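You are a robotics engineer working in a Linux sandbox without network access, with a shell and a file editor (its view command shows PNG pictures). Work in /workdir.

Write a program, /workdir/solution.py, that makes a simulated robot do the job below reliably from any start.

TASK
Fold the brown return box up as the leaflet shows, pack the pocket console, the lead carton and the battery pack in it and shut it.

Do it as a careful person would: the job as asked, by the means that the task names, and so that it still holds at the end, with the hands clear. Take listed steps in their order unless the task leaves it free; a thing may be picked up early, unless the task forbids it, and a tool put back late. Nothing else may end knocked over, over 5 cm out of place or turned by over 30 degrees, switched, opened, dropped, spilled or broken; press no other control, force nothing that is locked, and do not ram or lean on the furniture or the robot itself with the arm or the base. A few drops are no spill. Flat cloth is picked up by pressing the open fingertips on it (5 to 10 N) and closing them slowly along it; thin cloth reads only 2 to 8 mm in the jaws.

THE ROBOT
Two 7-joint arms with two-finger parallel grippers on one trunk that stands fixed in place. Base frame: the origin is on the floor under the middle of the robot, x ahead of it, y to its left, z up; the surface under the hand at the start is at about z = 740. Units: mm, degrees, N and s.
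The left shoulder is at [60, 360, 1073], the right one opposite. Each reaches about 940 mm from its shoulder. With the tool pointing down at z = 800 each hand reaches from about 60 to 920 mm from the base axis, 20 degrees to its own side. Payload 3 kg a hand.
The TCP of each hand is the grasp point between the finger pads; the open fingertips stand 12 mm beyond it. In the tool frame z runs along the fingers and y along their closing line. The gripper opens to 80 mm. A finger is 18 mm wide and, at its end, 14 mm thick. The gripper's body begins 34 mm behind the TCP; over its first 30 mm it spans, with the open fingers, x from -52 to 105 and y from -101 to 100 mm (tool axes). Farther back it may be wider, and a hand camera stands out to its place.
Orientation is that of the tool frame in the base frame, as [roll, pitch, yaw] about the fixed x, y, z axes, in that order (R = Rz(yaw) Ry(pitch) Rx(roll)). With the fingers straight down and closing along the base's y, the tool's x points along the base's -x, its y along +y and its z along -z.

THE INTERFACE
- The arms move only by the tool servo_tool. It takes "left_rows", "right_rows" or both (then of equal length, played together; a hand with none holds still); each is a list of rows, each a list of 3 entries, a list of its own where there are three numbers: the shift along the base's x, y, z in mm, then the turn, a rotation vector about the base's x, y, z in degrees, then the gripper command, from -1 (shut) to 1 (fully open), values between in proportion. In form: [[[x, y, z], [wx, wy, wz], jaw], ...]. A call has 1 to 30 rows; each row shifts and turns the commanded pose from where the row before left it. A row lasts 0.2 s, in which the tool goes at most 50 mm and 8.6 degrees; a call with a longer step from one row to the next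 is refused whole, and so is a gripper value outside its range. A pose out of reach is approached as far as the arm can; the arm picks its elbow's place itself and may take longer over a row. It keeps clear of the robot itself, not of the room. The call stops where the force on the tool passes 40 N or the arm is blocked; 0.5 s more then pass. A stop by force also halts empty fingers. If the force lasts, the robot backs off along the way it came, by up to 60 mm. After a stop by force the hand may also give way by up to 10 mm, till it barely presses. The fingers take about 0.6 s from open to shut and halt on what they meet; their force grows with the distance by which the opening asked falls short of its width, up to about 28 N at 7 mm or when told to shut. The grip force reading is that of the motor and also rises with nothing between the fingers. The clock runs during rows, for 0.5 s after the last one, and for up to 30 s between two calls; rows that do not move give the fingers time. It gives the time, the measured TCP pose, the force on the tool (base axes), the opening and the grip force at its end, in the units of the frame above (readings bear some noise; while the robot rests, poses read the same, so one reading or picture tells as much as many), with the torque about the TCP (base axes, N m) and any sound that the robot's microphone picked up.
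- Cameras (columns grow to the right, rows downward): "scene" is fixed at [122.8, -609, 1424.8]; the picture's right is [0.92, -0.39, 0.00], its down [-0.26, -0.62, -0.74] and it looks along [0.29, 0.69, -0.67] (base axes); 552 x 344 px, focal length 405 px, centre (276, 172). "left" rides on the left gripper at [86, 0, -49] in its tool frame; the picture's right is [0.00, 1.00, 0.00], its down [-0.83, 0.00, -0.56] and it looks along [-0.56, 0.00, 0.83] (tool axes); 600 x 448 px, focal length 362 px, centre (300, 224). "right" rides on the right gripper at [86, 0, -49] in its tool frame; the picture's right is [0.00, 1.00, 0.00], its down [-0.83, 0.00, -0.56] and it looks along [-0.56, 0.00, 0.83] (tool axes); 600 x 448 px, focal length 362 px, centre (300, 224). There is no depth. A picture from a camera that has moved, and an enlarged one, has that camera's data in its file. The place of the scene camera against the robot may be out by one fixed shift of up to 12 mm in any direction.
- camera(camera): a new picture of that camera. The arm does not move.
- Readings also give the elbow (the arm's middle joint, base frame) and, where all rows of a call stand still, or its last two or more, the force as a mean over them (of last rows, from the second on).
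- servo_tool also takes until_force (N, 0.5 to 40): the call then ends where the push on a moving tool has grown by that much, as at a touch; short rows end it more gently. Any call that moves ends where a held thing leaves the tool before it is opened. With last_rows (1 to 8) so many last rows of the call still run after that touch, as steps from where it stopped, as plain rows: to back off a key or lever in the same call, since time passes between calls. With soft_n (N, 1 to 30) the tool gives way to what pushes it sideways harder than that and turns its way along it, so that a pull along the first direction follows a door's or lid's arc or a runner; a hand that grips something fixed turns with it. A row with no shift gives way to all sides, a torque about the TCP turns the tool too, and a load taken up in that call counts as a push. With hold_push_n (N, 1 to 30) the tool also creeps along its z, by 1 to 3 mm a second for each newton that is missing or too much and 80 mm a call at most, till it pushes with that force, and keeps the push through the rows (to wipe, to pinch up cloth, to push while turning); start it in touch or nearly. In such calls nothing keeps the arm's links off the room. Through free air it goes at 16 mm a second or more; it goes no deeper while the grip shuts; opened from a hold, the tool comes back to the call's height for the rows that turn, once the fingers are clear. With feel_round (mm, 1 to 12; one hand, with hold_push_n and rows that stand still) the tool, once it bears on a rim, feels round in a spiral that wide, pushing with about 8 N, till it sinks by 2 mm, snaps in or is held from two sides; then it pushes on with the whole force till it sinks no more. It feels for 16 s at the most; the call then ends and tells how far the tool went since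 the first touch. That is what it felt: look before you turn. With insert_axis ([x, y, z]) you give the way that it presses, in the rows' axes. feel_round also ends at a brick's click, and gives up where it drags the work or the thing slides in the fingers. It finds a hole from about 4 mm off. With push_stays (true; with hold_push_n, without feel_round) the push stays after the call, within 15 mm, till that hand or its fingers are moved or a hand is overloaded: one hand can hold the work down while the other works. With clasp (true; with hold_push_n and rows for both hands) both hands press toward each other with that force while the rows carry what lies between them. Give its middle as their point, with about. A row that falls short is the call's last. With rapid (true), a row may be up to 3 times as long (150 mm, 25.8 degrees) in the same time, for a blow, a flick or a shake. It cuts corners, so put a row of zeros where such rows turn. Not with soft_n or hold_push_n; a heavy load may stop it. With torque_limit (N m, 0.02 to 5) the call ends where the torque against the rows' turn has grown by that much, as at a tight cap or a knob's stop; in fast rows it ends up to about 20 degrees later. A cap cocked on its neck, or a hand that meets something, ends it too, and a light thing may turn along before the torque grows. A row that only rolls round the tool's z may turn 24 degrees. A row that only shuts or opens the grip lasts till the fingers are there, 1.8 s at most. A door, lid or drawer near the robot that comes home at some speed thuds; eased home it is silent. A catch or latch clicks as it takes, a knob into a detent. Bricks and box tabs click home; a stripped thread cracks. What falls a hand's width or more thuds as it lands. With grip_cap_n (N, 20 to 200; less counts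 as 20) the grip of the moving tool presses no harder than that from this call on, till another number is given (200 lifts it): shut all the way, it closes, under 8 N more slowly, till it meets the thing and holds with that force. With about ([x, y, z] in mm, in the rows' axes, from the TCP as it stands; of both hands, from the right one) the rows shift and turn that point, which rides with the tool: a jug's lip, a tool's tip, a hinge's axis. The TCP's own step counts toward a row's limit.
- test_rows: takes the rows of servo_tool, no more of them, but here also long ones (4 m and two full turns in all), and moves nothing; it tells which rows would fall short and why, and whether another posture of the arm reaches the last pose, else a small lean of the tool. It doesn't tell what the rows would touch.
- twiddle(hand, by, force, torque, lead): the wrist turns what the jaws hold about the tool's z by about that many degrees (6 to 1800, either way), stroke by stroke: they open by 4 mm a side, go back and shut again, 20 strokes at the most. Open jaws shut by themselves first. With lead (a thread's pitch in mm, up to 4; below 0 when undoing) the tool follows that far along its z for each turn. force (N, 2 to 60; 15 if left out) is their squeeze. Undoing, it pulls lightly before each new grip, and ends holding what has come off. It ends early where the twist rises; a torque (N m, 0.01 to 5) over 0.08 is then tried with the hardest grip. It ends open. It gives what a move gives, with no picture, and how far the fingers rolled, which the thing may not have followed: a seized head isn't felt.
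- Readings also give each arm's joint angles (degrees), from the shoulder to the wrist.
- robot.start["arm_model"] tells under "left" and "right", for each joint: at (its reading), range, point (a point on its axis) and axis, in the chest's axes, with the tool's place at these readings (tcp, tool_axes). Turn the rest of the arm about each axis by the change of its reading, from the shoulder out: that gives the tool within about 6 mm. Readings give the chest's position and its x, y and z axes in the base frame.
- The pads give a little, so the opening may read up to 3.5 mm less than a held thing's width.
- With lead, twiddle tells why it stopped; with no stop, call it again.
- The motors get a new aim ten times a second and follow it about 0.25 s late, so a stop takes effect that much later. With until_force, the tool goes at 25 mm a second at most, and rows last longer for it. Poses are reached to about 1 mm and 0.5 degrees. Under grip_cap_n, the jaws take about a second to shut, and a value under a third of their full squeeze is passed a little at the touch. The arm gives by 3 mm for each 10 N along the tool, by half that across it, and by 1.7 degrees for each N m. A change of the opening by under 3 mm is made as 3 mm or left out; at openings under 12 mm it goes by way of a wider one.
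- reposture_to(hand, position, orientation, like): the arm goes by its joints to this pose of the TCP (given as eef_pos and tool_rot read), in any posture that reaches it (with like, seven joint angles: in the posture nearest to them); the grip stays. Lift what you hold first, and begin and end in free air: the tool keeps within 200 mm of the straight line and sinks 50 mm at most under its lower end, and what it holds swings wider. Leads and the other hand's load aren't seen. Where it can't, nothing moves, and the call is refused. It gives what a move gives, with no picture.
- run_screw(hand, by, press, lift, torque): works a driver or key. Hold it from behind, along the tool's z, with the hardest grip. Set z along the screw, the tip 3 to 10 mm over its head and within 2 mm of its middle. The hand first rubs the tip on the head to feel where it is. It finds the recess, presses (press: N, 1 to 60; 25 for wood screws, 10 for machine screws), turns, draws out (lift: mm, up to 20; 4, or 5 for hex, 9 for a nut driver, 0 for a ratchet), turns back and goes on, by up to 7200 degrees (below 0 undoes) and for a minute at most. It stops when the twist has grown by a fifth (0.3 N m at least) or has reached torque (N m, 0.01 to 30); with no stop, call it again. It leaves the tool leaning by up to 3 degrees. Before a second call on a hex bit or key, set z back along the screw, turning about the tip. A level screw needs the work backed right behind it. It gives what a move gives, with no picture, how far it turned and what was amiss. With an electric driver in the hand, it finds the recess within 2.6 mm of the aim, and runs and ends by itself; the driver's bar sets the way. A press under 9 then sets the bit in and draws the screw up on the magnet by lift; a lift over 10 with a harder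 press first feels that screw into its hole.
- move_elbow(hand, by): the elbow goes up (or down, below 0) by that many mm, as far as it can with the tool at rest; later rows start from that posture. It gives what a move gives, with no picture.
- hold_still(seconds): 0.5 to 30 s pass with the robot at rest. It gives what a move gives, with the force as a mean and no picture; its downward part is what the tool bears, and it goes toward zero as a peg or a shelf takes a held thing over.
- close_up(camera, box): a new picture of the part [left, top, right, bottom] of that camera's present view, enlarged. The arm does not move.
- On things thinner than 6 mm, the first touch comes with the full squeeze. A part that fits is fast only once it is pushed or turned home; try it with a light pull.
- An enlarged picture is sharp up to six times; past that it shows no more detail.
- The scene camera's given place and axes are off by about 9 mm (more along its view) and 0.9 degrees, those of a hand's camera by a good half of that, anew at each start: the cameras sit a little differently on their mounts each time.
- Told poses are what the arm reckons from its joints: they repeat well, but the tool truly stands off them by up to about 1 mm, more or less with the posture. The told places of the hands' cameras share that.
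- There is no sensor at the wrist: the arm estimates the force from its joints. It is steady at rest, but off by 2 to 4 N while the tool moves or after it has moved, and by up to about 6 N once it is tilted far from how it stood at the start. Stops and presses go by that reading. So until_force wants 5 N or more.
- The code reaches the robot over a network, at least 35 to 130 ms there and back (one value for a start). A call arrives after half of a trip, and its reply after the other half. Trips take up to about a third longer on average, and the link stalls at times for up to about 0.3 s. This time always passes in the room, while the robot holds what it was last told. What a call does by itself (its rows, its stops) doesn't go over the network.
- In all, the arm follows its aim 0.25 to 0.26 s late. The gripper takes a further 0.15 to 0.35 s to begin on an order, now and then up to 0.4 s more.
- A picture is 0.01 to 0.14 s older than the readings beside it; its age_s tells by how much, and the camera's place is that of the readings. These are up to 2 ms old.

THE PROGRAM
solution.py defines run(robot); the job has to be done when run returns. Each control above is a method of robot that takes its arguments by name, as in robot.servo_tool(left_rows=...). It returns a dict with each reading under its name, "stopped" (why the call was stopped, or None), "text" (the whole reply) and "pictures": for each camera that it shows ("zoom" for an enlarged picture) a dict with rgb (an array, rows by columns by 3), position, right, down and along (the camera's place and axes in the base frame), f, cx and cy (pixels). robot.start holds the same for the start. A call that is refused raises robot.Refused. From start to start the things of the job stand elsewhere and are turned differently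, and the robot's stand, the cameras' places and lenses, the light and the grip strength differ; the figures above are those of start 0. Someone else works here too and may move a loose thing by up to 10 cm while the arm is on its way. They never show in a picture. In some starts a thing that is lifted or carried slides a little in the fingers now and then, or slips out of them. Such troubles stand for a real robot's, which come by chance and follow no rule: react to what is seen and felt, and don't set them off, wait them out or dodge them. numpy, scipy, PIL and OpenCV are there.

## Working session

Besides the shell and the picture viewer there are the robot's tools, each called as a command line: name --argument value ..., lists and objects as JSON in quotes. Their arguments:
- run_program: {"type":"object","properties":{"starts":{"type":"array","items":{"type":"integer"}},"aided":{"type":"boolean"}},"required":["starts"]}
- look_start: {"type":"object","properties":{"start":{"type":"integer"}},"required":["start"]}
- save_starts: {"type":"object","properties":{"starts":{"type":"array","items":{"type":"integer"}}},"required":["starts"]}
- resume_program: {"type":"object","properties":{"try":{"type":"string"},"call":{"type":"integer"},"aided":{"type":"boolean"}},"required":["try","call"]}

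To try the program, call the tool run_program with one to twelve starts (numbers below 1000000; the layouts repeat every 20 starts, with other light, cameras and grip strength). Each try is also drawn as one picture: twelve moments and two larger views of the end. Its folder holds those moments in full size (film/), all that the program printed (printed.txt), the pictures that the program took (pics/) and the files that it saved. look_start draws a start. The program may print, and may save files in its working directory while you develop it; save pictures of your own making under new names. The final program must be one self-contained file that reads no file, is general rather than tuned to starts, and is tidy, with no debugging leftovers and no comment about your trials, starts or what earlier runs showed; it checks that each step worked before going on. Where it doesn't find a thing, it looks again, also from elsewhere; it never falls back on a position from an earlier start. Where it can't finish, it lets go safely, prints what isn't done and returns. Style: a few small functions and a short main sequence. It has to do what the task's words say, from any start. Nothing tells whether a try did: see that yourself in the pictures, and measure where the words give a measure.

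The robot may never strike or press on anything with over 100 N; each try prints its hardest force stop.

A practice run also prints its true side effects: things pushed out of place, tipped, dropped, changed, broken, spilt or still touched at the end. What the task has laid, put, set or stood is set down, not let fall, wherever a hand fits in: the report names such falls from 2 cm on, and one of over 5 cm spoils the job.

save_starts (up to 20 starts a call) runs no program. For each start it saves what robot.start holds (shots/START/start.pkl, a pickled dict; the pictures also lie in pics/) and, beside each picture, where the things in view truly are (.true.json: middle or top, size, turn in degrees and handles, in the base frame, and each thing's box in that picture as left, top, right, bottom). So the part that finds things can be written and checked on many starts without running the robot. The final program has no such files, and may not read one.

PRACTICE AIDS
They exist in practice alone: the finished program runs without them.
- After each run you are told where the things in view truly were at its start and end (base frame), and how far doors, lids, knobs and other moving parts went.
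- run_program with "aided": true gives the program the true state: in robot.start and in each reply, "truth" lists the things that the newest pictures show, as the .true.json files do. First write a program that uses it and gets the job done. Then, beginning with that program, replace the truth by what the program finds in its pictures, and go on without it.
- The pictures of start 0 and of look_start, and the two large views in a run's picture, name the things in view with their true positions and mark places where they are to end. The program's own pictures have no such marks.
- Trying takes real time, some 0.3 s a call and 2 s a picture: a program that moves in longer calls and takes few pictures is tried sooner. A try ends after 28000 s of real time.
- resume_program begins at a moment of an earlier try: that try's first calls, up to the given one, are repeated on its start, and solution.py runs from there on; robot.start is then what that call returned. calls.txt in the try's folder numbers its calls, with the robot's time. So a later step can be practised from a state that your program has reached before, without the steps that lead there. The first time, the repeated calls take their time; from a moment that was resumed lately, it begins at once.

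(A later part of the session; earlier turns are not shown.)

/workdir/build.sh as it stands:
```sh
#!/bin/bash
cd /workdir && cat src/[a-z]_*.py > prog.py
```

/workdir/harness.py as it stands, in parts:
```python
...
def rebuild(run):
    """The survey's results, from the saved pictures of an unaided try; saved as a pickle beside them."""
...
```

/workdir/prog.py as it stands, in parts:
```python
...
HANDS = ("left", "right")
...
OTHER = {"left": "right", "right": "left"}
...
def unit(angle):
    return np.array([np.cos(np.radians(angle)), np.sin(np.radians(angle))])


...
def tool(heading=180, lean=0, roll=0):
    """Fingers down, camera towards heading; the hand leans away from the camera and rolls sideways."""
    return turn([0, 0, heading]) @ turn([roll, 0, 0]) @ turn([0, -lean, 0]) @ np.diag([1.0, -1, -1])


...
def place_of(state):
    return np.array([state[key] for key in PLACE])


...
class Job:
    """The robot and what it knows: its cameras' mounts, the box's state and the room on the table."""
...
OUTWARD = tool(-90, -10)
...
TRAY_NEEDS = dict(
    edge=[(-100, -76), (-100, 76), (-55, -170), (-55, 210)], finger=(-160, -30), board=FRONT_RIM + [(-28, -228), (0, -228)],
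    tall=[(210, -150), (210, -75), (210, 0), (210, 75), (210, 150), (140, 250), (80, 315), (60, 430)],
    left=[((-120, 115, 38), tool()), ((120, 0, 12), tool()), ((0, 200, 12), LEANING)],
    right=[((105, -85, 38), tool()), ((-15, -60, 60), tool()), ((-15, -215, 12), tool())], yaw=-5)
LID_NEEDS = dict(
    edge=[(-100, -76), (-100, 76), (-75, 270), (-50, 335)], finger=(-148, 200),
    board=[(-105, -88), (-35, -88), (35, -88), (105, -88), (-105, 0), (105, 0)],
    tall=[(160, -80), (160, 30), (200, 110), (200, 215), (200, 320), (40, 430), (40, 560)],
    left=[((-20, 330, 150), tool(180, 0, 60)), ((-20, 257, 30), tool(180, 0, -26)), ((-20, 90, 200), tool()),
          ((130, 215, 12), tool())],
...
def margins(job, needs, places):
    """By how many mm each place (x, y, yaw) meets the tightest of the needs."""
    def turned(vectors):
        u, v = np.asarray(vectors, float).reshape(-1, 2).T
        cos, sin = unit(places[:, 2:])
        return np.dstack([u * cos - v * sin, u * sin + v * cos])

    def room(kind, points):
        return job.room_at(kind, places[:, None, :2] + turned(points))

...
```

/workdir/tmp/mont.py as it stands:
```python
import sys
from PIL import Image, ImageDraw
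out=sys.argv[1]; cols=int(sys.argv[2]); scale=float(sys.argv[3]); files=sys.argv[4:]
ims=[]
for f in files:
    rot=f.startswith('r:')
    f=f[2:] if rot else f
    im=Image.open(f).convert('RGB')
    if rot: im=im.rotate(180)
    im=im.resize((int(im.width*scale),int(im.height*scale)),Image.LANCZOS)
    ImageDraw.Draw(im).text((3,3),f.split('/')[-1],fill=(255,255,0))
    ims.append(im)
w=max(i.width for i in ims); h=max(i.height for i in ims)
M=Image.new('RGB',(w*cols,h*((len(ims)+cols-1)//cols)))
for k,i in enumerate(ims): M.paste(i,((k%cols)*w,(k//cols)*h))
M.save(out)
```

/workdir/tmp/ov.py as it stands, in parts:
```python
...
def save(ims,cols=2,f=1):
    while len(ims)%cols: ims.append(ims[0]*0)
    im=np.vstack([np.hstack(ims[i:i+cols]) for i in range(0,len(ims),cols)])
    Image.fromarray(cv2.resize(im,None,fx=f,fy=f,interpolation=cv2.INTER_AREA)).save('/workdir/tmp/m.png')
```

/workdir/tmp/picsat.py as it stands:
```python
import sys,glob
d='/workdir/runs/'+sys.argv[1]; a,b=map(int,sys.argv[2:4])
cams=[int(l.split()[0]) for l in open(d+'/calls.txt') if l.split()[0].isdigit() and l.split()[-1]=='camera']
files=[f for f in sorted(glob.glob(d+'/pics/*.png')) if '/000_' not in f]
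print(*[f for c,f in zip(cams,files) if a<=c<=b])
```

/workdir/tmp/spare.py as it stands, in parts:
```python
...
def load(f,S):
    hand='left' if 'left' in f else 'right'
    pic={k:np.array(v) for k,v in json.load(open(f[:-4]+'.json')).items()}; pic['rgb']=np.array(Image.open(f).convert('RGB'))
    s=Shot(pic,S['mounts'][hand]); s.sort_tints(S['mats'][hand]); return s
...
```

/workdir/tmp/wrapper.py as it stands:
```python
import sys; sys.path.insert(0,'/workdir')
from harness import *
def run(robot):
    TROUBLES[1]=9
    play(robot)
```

```bash
cd /workdir && cat > tmp/t_room2.py <<'E'
import sys,glob,pickle,types; sys.path.insert(0,'/workdir')
import importlib.util
sp=importlib.util.spec_from_file_location('old','/workdir/tmp/final_141.py'); old=importlib.util.module_from_spec(sp); sp.loader.exec_module(old)
from prog import *
places = np.mgrid[380:660:6, -40:300:6, -15:13:3].reshape(3, -1).T.astype(float)
seen={}
for d in sorted(glob.glob('/workdir/runs/1[0-3]*/job5.pkl')): seen[int(d.split('start')[1].split('/')[0])%20]=d
def dist(pl,p=(-160,194)):
    c,s=unit(pl[:,2]); return np.hypot(pl[:,0]+p[0]*c-p[1]*s-60,pl[:,1]+p[0]*s+p[1]*c-360)
for k,d in sorted(seen.items()):
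    S=pickle.load(open(d,'rb')); job=Job.__new__(Job); job.room=S['room']; st=S['start']
    job.arms=types.SimpleNamespace(shoulders={h:np.add(st['arm_model'][h]['point'][0],st['chest position']) for h in HANDS}); out=[]
    m0=old.margins(job,old.LID_NEEDS,places); D=dist(places)
    for m in (m0,np.minimum(m0,D-208),np.minimum(m0,D-214)):
        merit=np.minimum(m,16)-.6*abs(places[:,2]-3)-.03*np.linalg.norm(places[:,:2]-place_of(S['box'])[:2],axis=1); i=merit.argmax()
        out.append(f'{places[i].astype(int)} m{m0[i]:.0f} d{D[i]:.0f}')
    print(k,*out,'tray d%.0f'%dist(place_of(S['box'])[None],(-170,-23))[0],sep=' | ')
E
python3 tmp/t_room2.py; sed -n '1,$p' runs/141_start87/calls.txt | awk '{printf "%s:%.1f%s ",$1,$2-p,($4=="servo_tool"?"":"["substr($4,1,3)"]"); p=$2}' | tr ' ' '\n' | sed -n '19,42p;355,396p' | tr '\n' ' '; echo; awk '{printf "%s:%.1f%s ",$1,$2-p,($4=="servo_tool"?"":"["substr($4,1,3)"]"); p=$2}' runs/141_start84/calls.txt | tr ' ' '\n' | sed -n '247,370p' | tr '\n' ' '
```

```text
0 | [446 164   3] m18 d216 | [458 158   3] m18 d229 | [464 158   3] m16 d235 | tray d244
1 | [434  44   3] m18 d242 | [434  44   3] m18 d242 | [434  44   3] m18 d242 | tray d400
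2 | [476 152   3] m16 d247 | [476 152   3] m16 d247 | [476 152   3] m16 d247 | tray d347
3 | [566  98   3] m17 d345 | [566  98   3] m17 d345 | [566  98   3] m17 d345 | tray d379
4 | [434 170   3] m17 d204 | [458 158   3] m18 d229 | [464 158   3] m16 d235 | tray d253
5 | [458  68   3] m16 d252 | [458  68   3] m16 d252 | [458  68   3] m16 d252 | tray d385
6 | [506  56   3] m41 d300 | [506  56   3] m41 d300 | [506  56   3] m41 d300 | tray d424
7 | [530 122   3] m17 d305 | [530 122   3] m17 d305 | [530 122   3] m17 d305 | tray d350
8 | [458 158   3] m18 d229 | [458 158   3] m18 d229 | [476 152   3] m16 d247 | tray d298
9 | [488 134   3] m18 d261 | [488 134   3] m18 d261 | [488 134   3] m18 d261 | tray d324
10 | [524  80   3] m38 d309 | [524  80   3] m38 d309 | [524  80   3] m38 d309 | tray d409
11 | [518 128   3] m17 d292 | [518 128   3] m17 d292 | [518 128   3] m17 d292 | tray d350
12 | [476 152   3] m16 d247 | [476 152   3] m16 d247 | [476 152   3] m16 d247 | tray d310
13 | [434 170   3] m17 d204 | [458 158   3] m18 d229 | [476 152   3] m16 d247 | tray d277
14 | [380  32   3] m18 d207 | [428 -10   3] m14 d271 | [428 -10   3] m14 d271 | tray d415
15 | [500 140   3] m16 d272 | [500 140   3] m16 d272 | [500 140   3] m16 d272 | tray d344
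16 | [458 116   3] m16 d235 | [458 116   3] m16 d235 | [458 116   3] m16 d235 | tray d353
17 | [380  68   3] m17 d184 | [386  14   3] m13 d224 | [428  44   3] m10 d237 | tray d410
18 | [530 122   3] m17 d305 | [530 122   3] m17 d305 | [530 122   3] m17 d305 | tray d360
19 | [488 146   3] m16 d260 | [488 146   3] m16 d260 | [488 146   3] m16 d260 | tray d329
19:0.8 20:0.1[cam] 21:0.1[cam] 22:4.9 23:2.6 24:1.6 25:2.4 26:4.0 27:1.9 28:0.1[cam] 29:0.1[cam] 30:1.5 31:1.2 32:0.1[cam] 33:0.1[cam] 34:3.7 35:2.6 36:1.6 37:2.3 38:4.0 39:2.0 40:0.1[cam] 41:0.1[cam] 42:1.5 355:0.1[cam] 356:1.6 357:6.2 358:0.8 359:0.7 360:3.0 361:1.4 362:0.8 363:1.0 364:2.5 365:1.6 366:1.3 367:6.2 368:1.7 369:5.6[hol] 370:2.8 371:1.2 372:0.9 373:3.0 374:1.1 375:0.8 376:1.2 377:0.8 378:0.7 379:0.8 380:0.8 381:0.8 382:0.7 383:1.0 384:3.7[rep] 385:1.2 386:5.4 387:1.7 388:1.0[rep] 389:0.1[cam] 390:0.1[cam] 391:2.3 392:1.8 393:1.1[rep] 394:0.0[cam] 395:0.2[cam] 396:5.7 
247:0.2[cam] 248:1.4 249:5.5 250:1.4 251:0.8 252:3.6 253:0.9[mov] 254:0.8 255:1.8 256:1.6 257:1.7 258:1.3 259:1.1 260:3.7 261:1.2 262:1.7 263:1.6 264:4.2 265:1.3 266:4.6 267:2.0 268:2.0[mov] 269:1.3[rep] 270:0.1[cam] 271:0.1[cam] 272:1.4 273:4.8 274:6.7 275:2.1 276:1.4 277:0.8 278:1.0 279:0.9 280:2.0 281:0.7 282:1.8 283:0.9 284:1.4 285:3.8 286:1.1 287:1.2 288:1.6 289:4.1 290:1.4 291:6.6 292:1.9 293:2.0 294:0.7 295:1.2[rep] 296:0.1[cam] 297:0.1[cam] 298:1.5 299:4.7 300:0.8 301:6.7 302:2.2 303:1.3 304:0.8 305:0.9 306:2.2 307:0.8 308:1.5 309:3.8 310:2.2 311:6.6[hol] 312:3.5 313:6.6 314:1.8 315:1.9 316:0.8 317:1.1[rep] 318:0.1[cam] 319:0.1[cam] 320:6.0 321:1.6 322:2.5 323:3.4 324:2.6 325:1.2 326:1.2 327:2.3 328:0.8 329:3.8 330:1.7 331:1.6[mov] 332:1.2[rep] 333:0.1[cam] 334:0.1[cam] 335:1.5 336:5.3 337:1.2 338:2.4 339:3.3 340:2.4 341:1.2 342:1.8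 343:2.4 344:1.0 345:3.7 346:1.8 347:1.0[mov] 348:0.9[rep] 349:0.0[cam] 350:0.1[cam] 351:1.5 352:5.3 353:1.4 354:2.3 355:3.6 356:1.2[mov] 357:0.9 358:1.6 359:3.7 360:2.2 361:6.6[hol] 362:3.5 363:1.0 364:1.2 365:4.3 366:2.2 367:0.8 368:0.0[cam] 369:0.1[cam] 370:1.6 
```

```bash
cd /workdir && mkdir -p tmp/w && cd tmp/w && cat > r.py <<'E'
import sys; sys.path.insert(0,'/workdir')
from harness import *
import glob
from PIL import Image
places = np.mgrid[380:660:6, -40:300:6, -15:13:3].reshape(3, -1).T.astype(float)
ims=[]
for run in ('141_start89','141_start84','141_start88'):
    job=rebuild(run); print(run,'box',place_of(job.box))
    for needs in (TRAY_NEEDS,LID_NEEDS):
        m=margins(job,needs,places); merit=np.minimum(m,16)-.6*abs(places[:,2]-needs['yaw'])-.03*np.linalg.norm(places[:,:2]-job.arms.place[:2],axis=1); i=merit.argmax()
        print('  ',places[i],m[i].round()); job.arms.place=places[i]
    im=np.dstack([(job.room[k]<0)*200 for k in ('tall','edge','board')]).astype('u1')
    ims.append(im.transpose(1,0,2)[::-1,::-1])
Image.fromarray(np.vstack(ims)).save('/workdir/tmp/m.png')
E
python3 r.py; cd /workdir; python3 tmp/mont.py tmp/m2.png 4 0.6 $(python3 tmp/picsat.py 141_start89 222 275)
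```

```text
141_start89 box [435.9 158.1  14.2]
   [488. 194.  -6.] 16.0
   [428. 170.   3.] 19.0
141_start84 box [467.3 255.5 -19.2]
   [446. 296. -15.] 4.0
   [434. 170.   3.] 17.0
141_start88 box [415.6 184.3  16.9]
   [470. 242. -15.] 14.0
   [434. 170.   3.] 17.0
```

View /workdir/tmp/m.png

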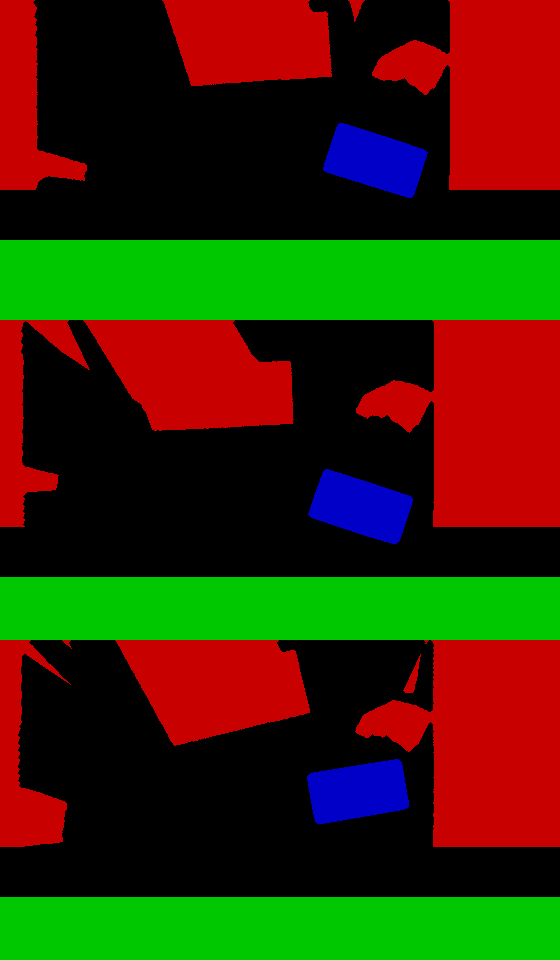

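View /workdir/tmp/m2.png

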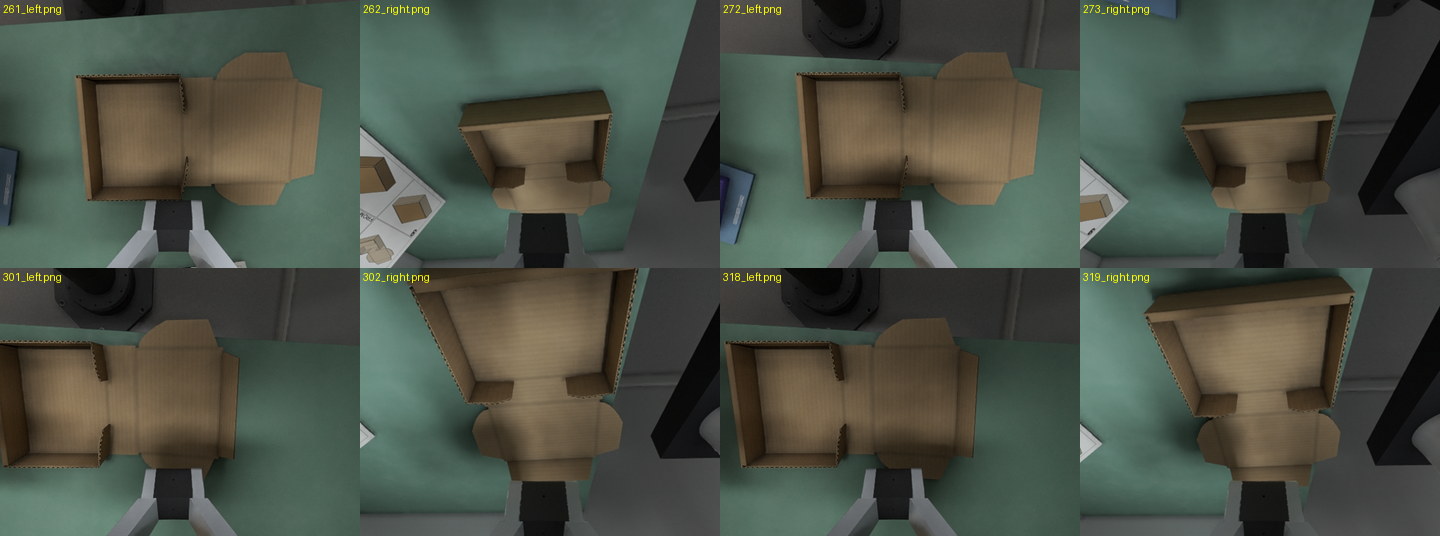

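```bash
cd /workdir && cat > tmp/s.py <<'E'
import glob
def s(a,b):
    fs=[f for f in glob.glob('/workdir/src/[a-z]_*.py') if a in open(f).read()]
    assert len(fs)==1,(a,fs)
    t=open(fs[0]).read(); assert t.count(a)==1
    open(fs[0],'w').write(t.replace(a,b))
E
python3 - <<'E'
import sys; sys.path.insert(0,'tmp')
from s import s
s('''points clear of tall things, poses in reach, and
# the turn that suits the wrists.''','''points clear of tall things, poses in reach and
# clear of the other arm's foot, and the turn that suits the wrists.''')
s('''    right=[((-45, 180, 18), tool(90, 40)), ((-72, 212, 30), OUTWARD), ((45, 28, 100), tool()),
           ((10, -125, 60), tool(90, 70))], yaw=3)''','''    right=[((-45, 180, 18), tool(90, 40)), ((-72, 212, 30), OUTWARD), ((-160, 194, 28), OUTWARD),
           ((45, 28, 100), tool()), ((10, -125, 60), tool(90, 70))], yaw=3)''')
s('''            parts += [700 - stretch, stretch - 235]''','''            apart = np.linalg.norm(places[:, :2] + turned(point[:2])[:, 0] - job.arms.shoulders[OTHER[hand]][:2], axis=1)
            parts += [700 - stretch, stretch - 235, apart - 208]''')
E
./build.sh && (cd tmp/w && python3 r.py) && cat > tmp/t_room3.py <<'E'
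import sys,glob,pickle,types; sys.path.insert(0,'/workdir')
import importlib.util
sp=importlib.util.spec_from_file_location('old','/workdir/tmp/final_141.py'); old=importlib.util.module_from_spec(sp); sp.loader.exec_module(old)
import prog; from prog import *
places = np.mgrid[380:660:6, -40:300:6, -15:13:3].reshape(3, -1).T.astype(float)
seen={}
for d in sorted(glob.glob('/workdir/runs/1[0-3]*/job1.pkl')): seen[int(d.split('start')[1].split('/')[0])%20]=d
for k,d in sorted(seen.items()):
    S=pickle.load(open(d,'rb')); job=Job.__new__(Job); job.room=S['room']; st=S['start']
    job.arms=types.SimpleNamespace(shoulders={h:np.add(st['arm_model'][h]['point'][0],st['chest position']) for h in HANDS}); out=[]
    for M in (old,prog):
        at=place_of(S['box'])
        for needs in (M.TRAY_NEEDS,M.LID_NEEDS):
            m=M.margins(job,needs,places); merit=np.minimum(m,16)-.6*abs(places[:,2]-needs['yaw'])-.03*np.linalg.norm(places[:,:2]-at[:2],axis=1); i=merit.argmax(); at=places[i]
            out.append(f'{places[i].astype(int)} m{m[i]:.0f}')
    if out[:2]!=out[2:]: print(k,*out,sep=' | ')
E
python3 tmp/t_room3.py
```

```text
141_start89 box [435.9 158.1  14.2]
   [488. 194.  -6.] 16.0
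   [482. 128.   3.] 16.0
141_start84 box [467.3 255.5 -19.2]
   [446. 296. -15.] 4.0
   [458. 158.   3.] 18.0
141_start88 box [415.6 184.3  16.9]
   [470. 242. -15.] 14.0
   [458. 158.   3.] 18.0
0 | [458 296 -15] m15 | [446 164   3] m18 | [458 296 -15] m15 | [458 158   3] m18
4 | [464 266  -9] m-1 | [434 170   3] m17 | [464 266  -9] m-1 | [458 158   3] m18
8 | [482 230  -6] m8 | [446 164   3] m18 | [482 230  -6] m8 | [458 158   3] m18
13 | [488 278  -6] m17 | [434 170   3] m17 | [488 278  -6] m17 | [458 158   3] m18
14 | [380 -10  -6] m16 | [380  32   3] m18 | [380 -10  -6] m16 | [428 -10   3] m14
17 | [446  74  12] m9 | [380  68   3] m17 | [446  74  12] m9 | [386  14   3] m13
```

```bash
cd /workdir && cp tmp/wrapper.py solution.py
```

```text
(no output)
```

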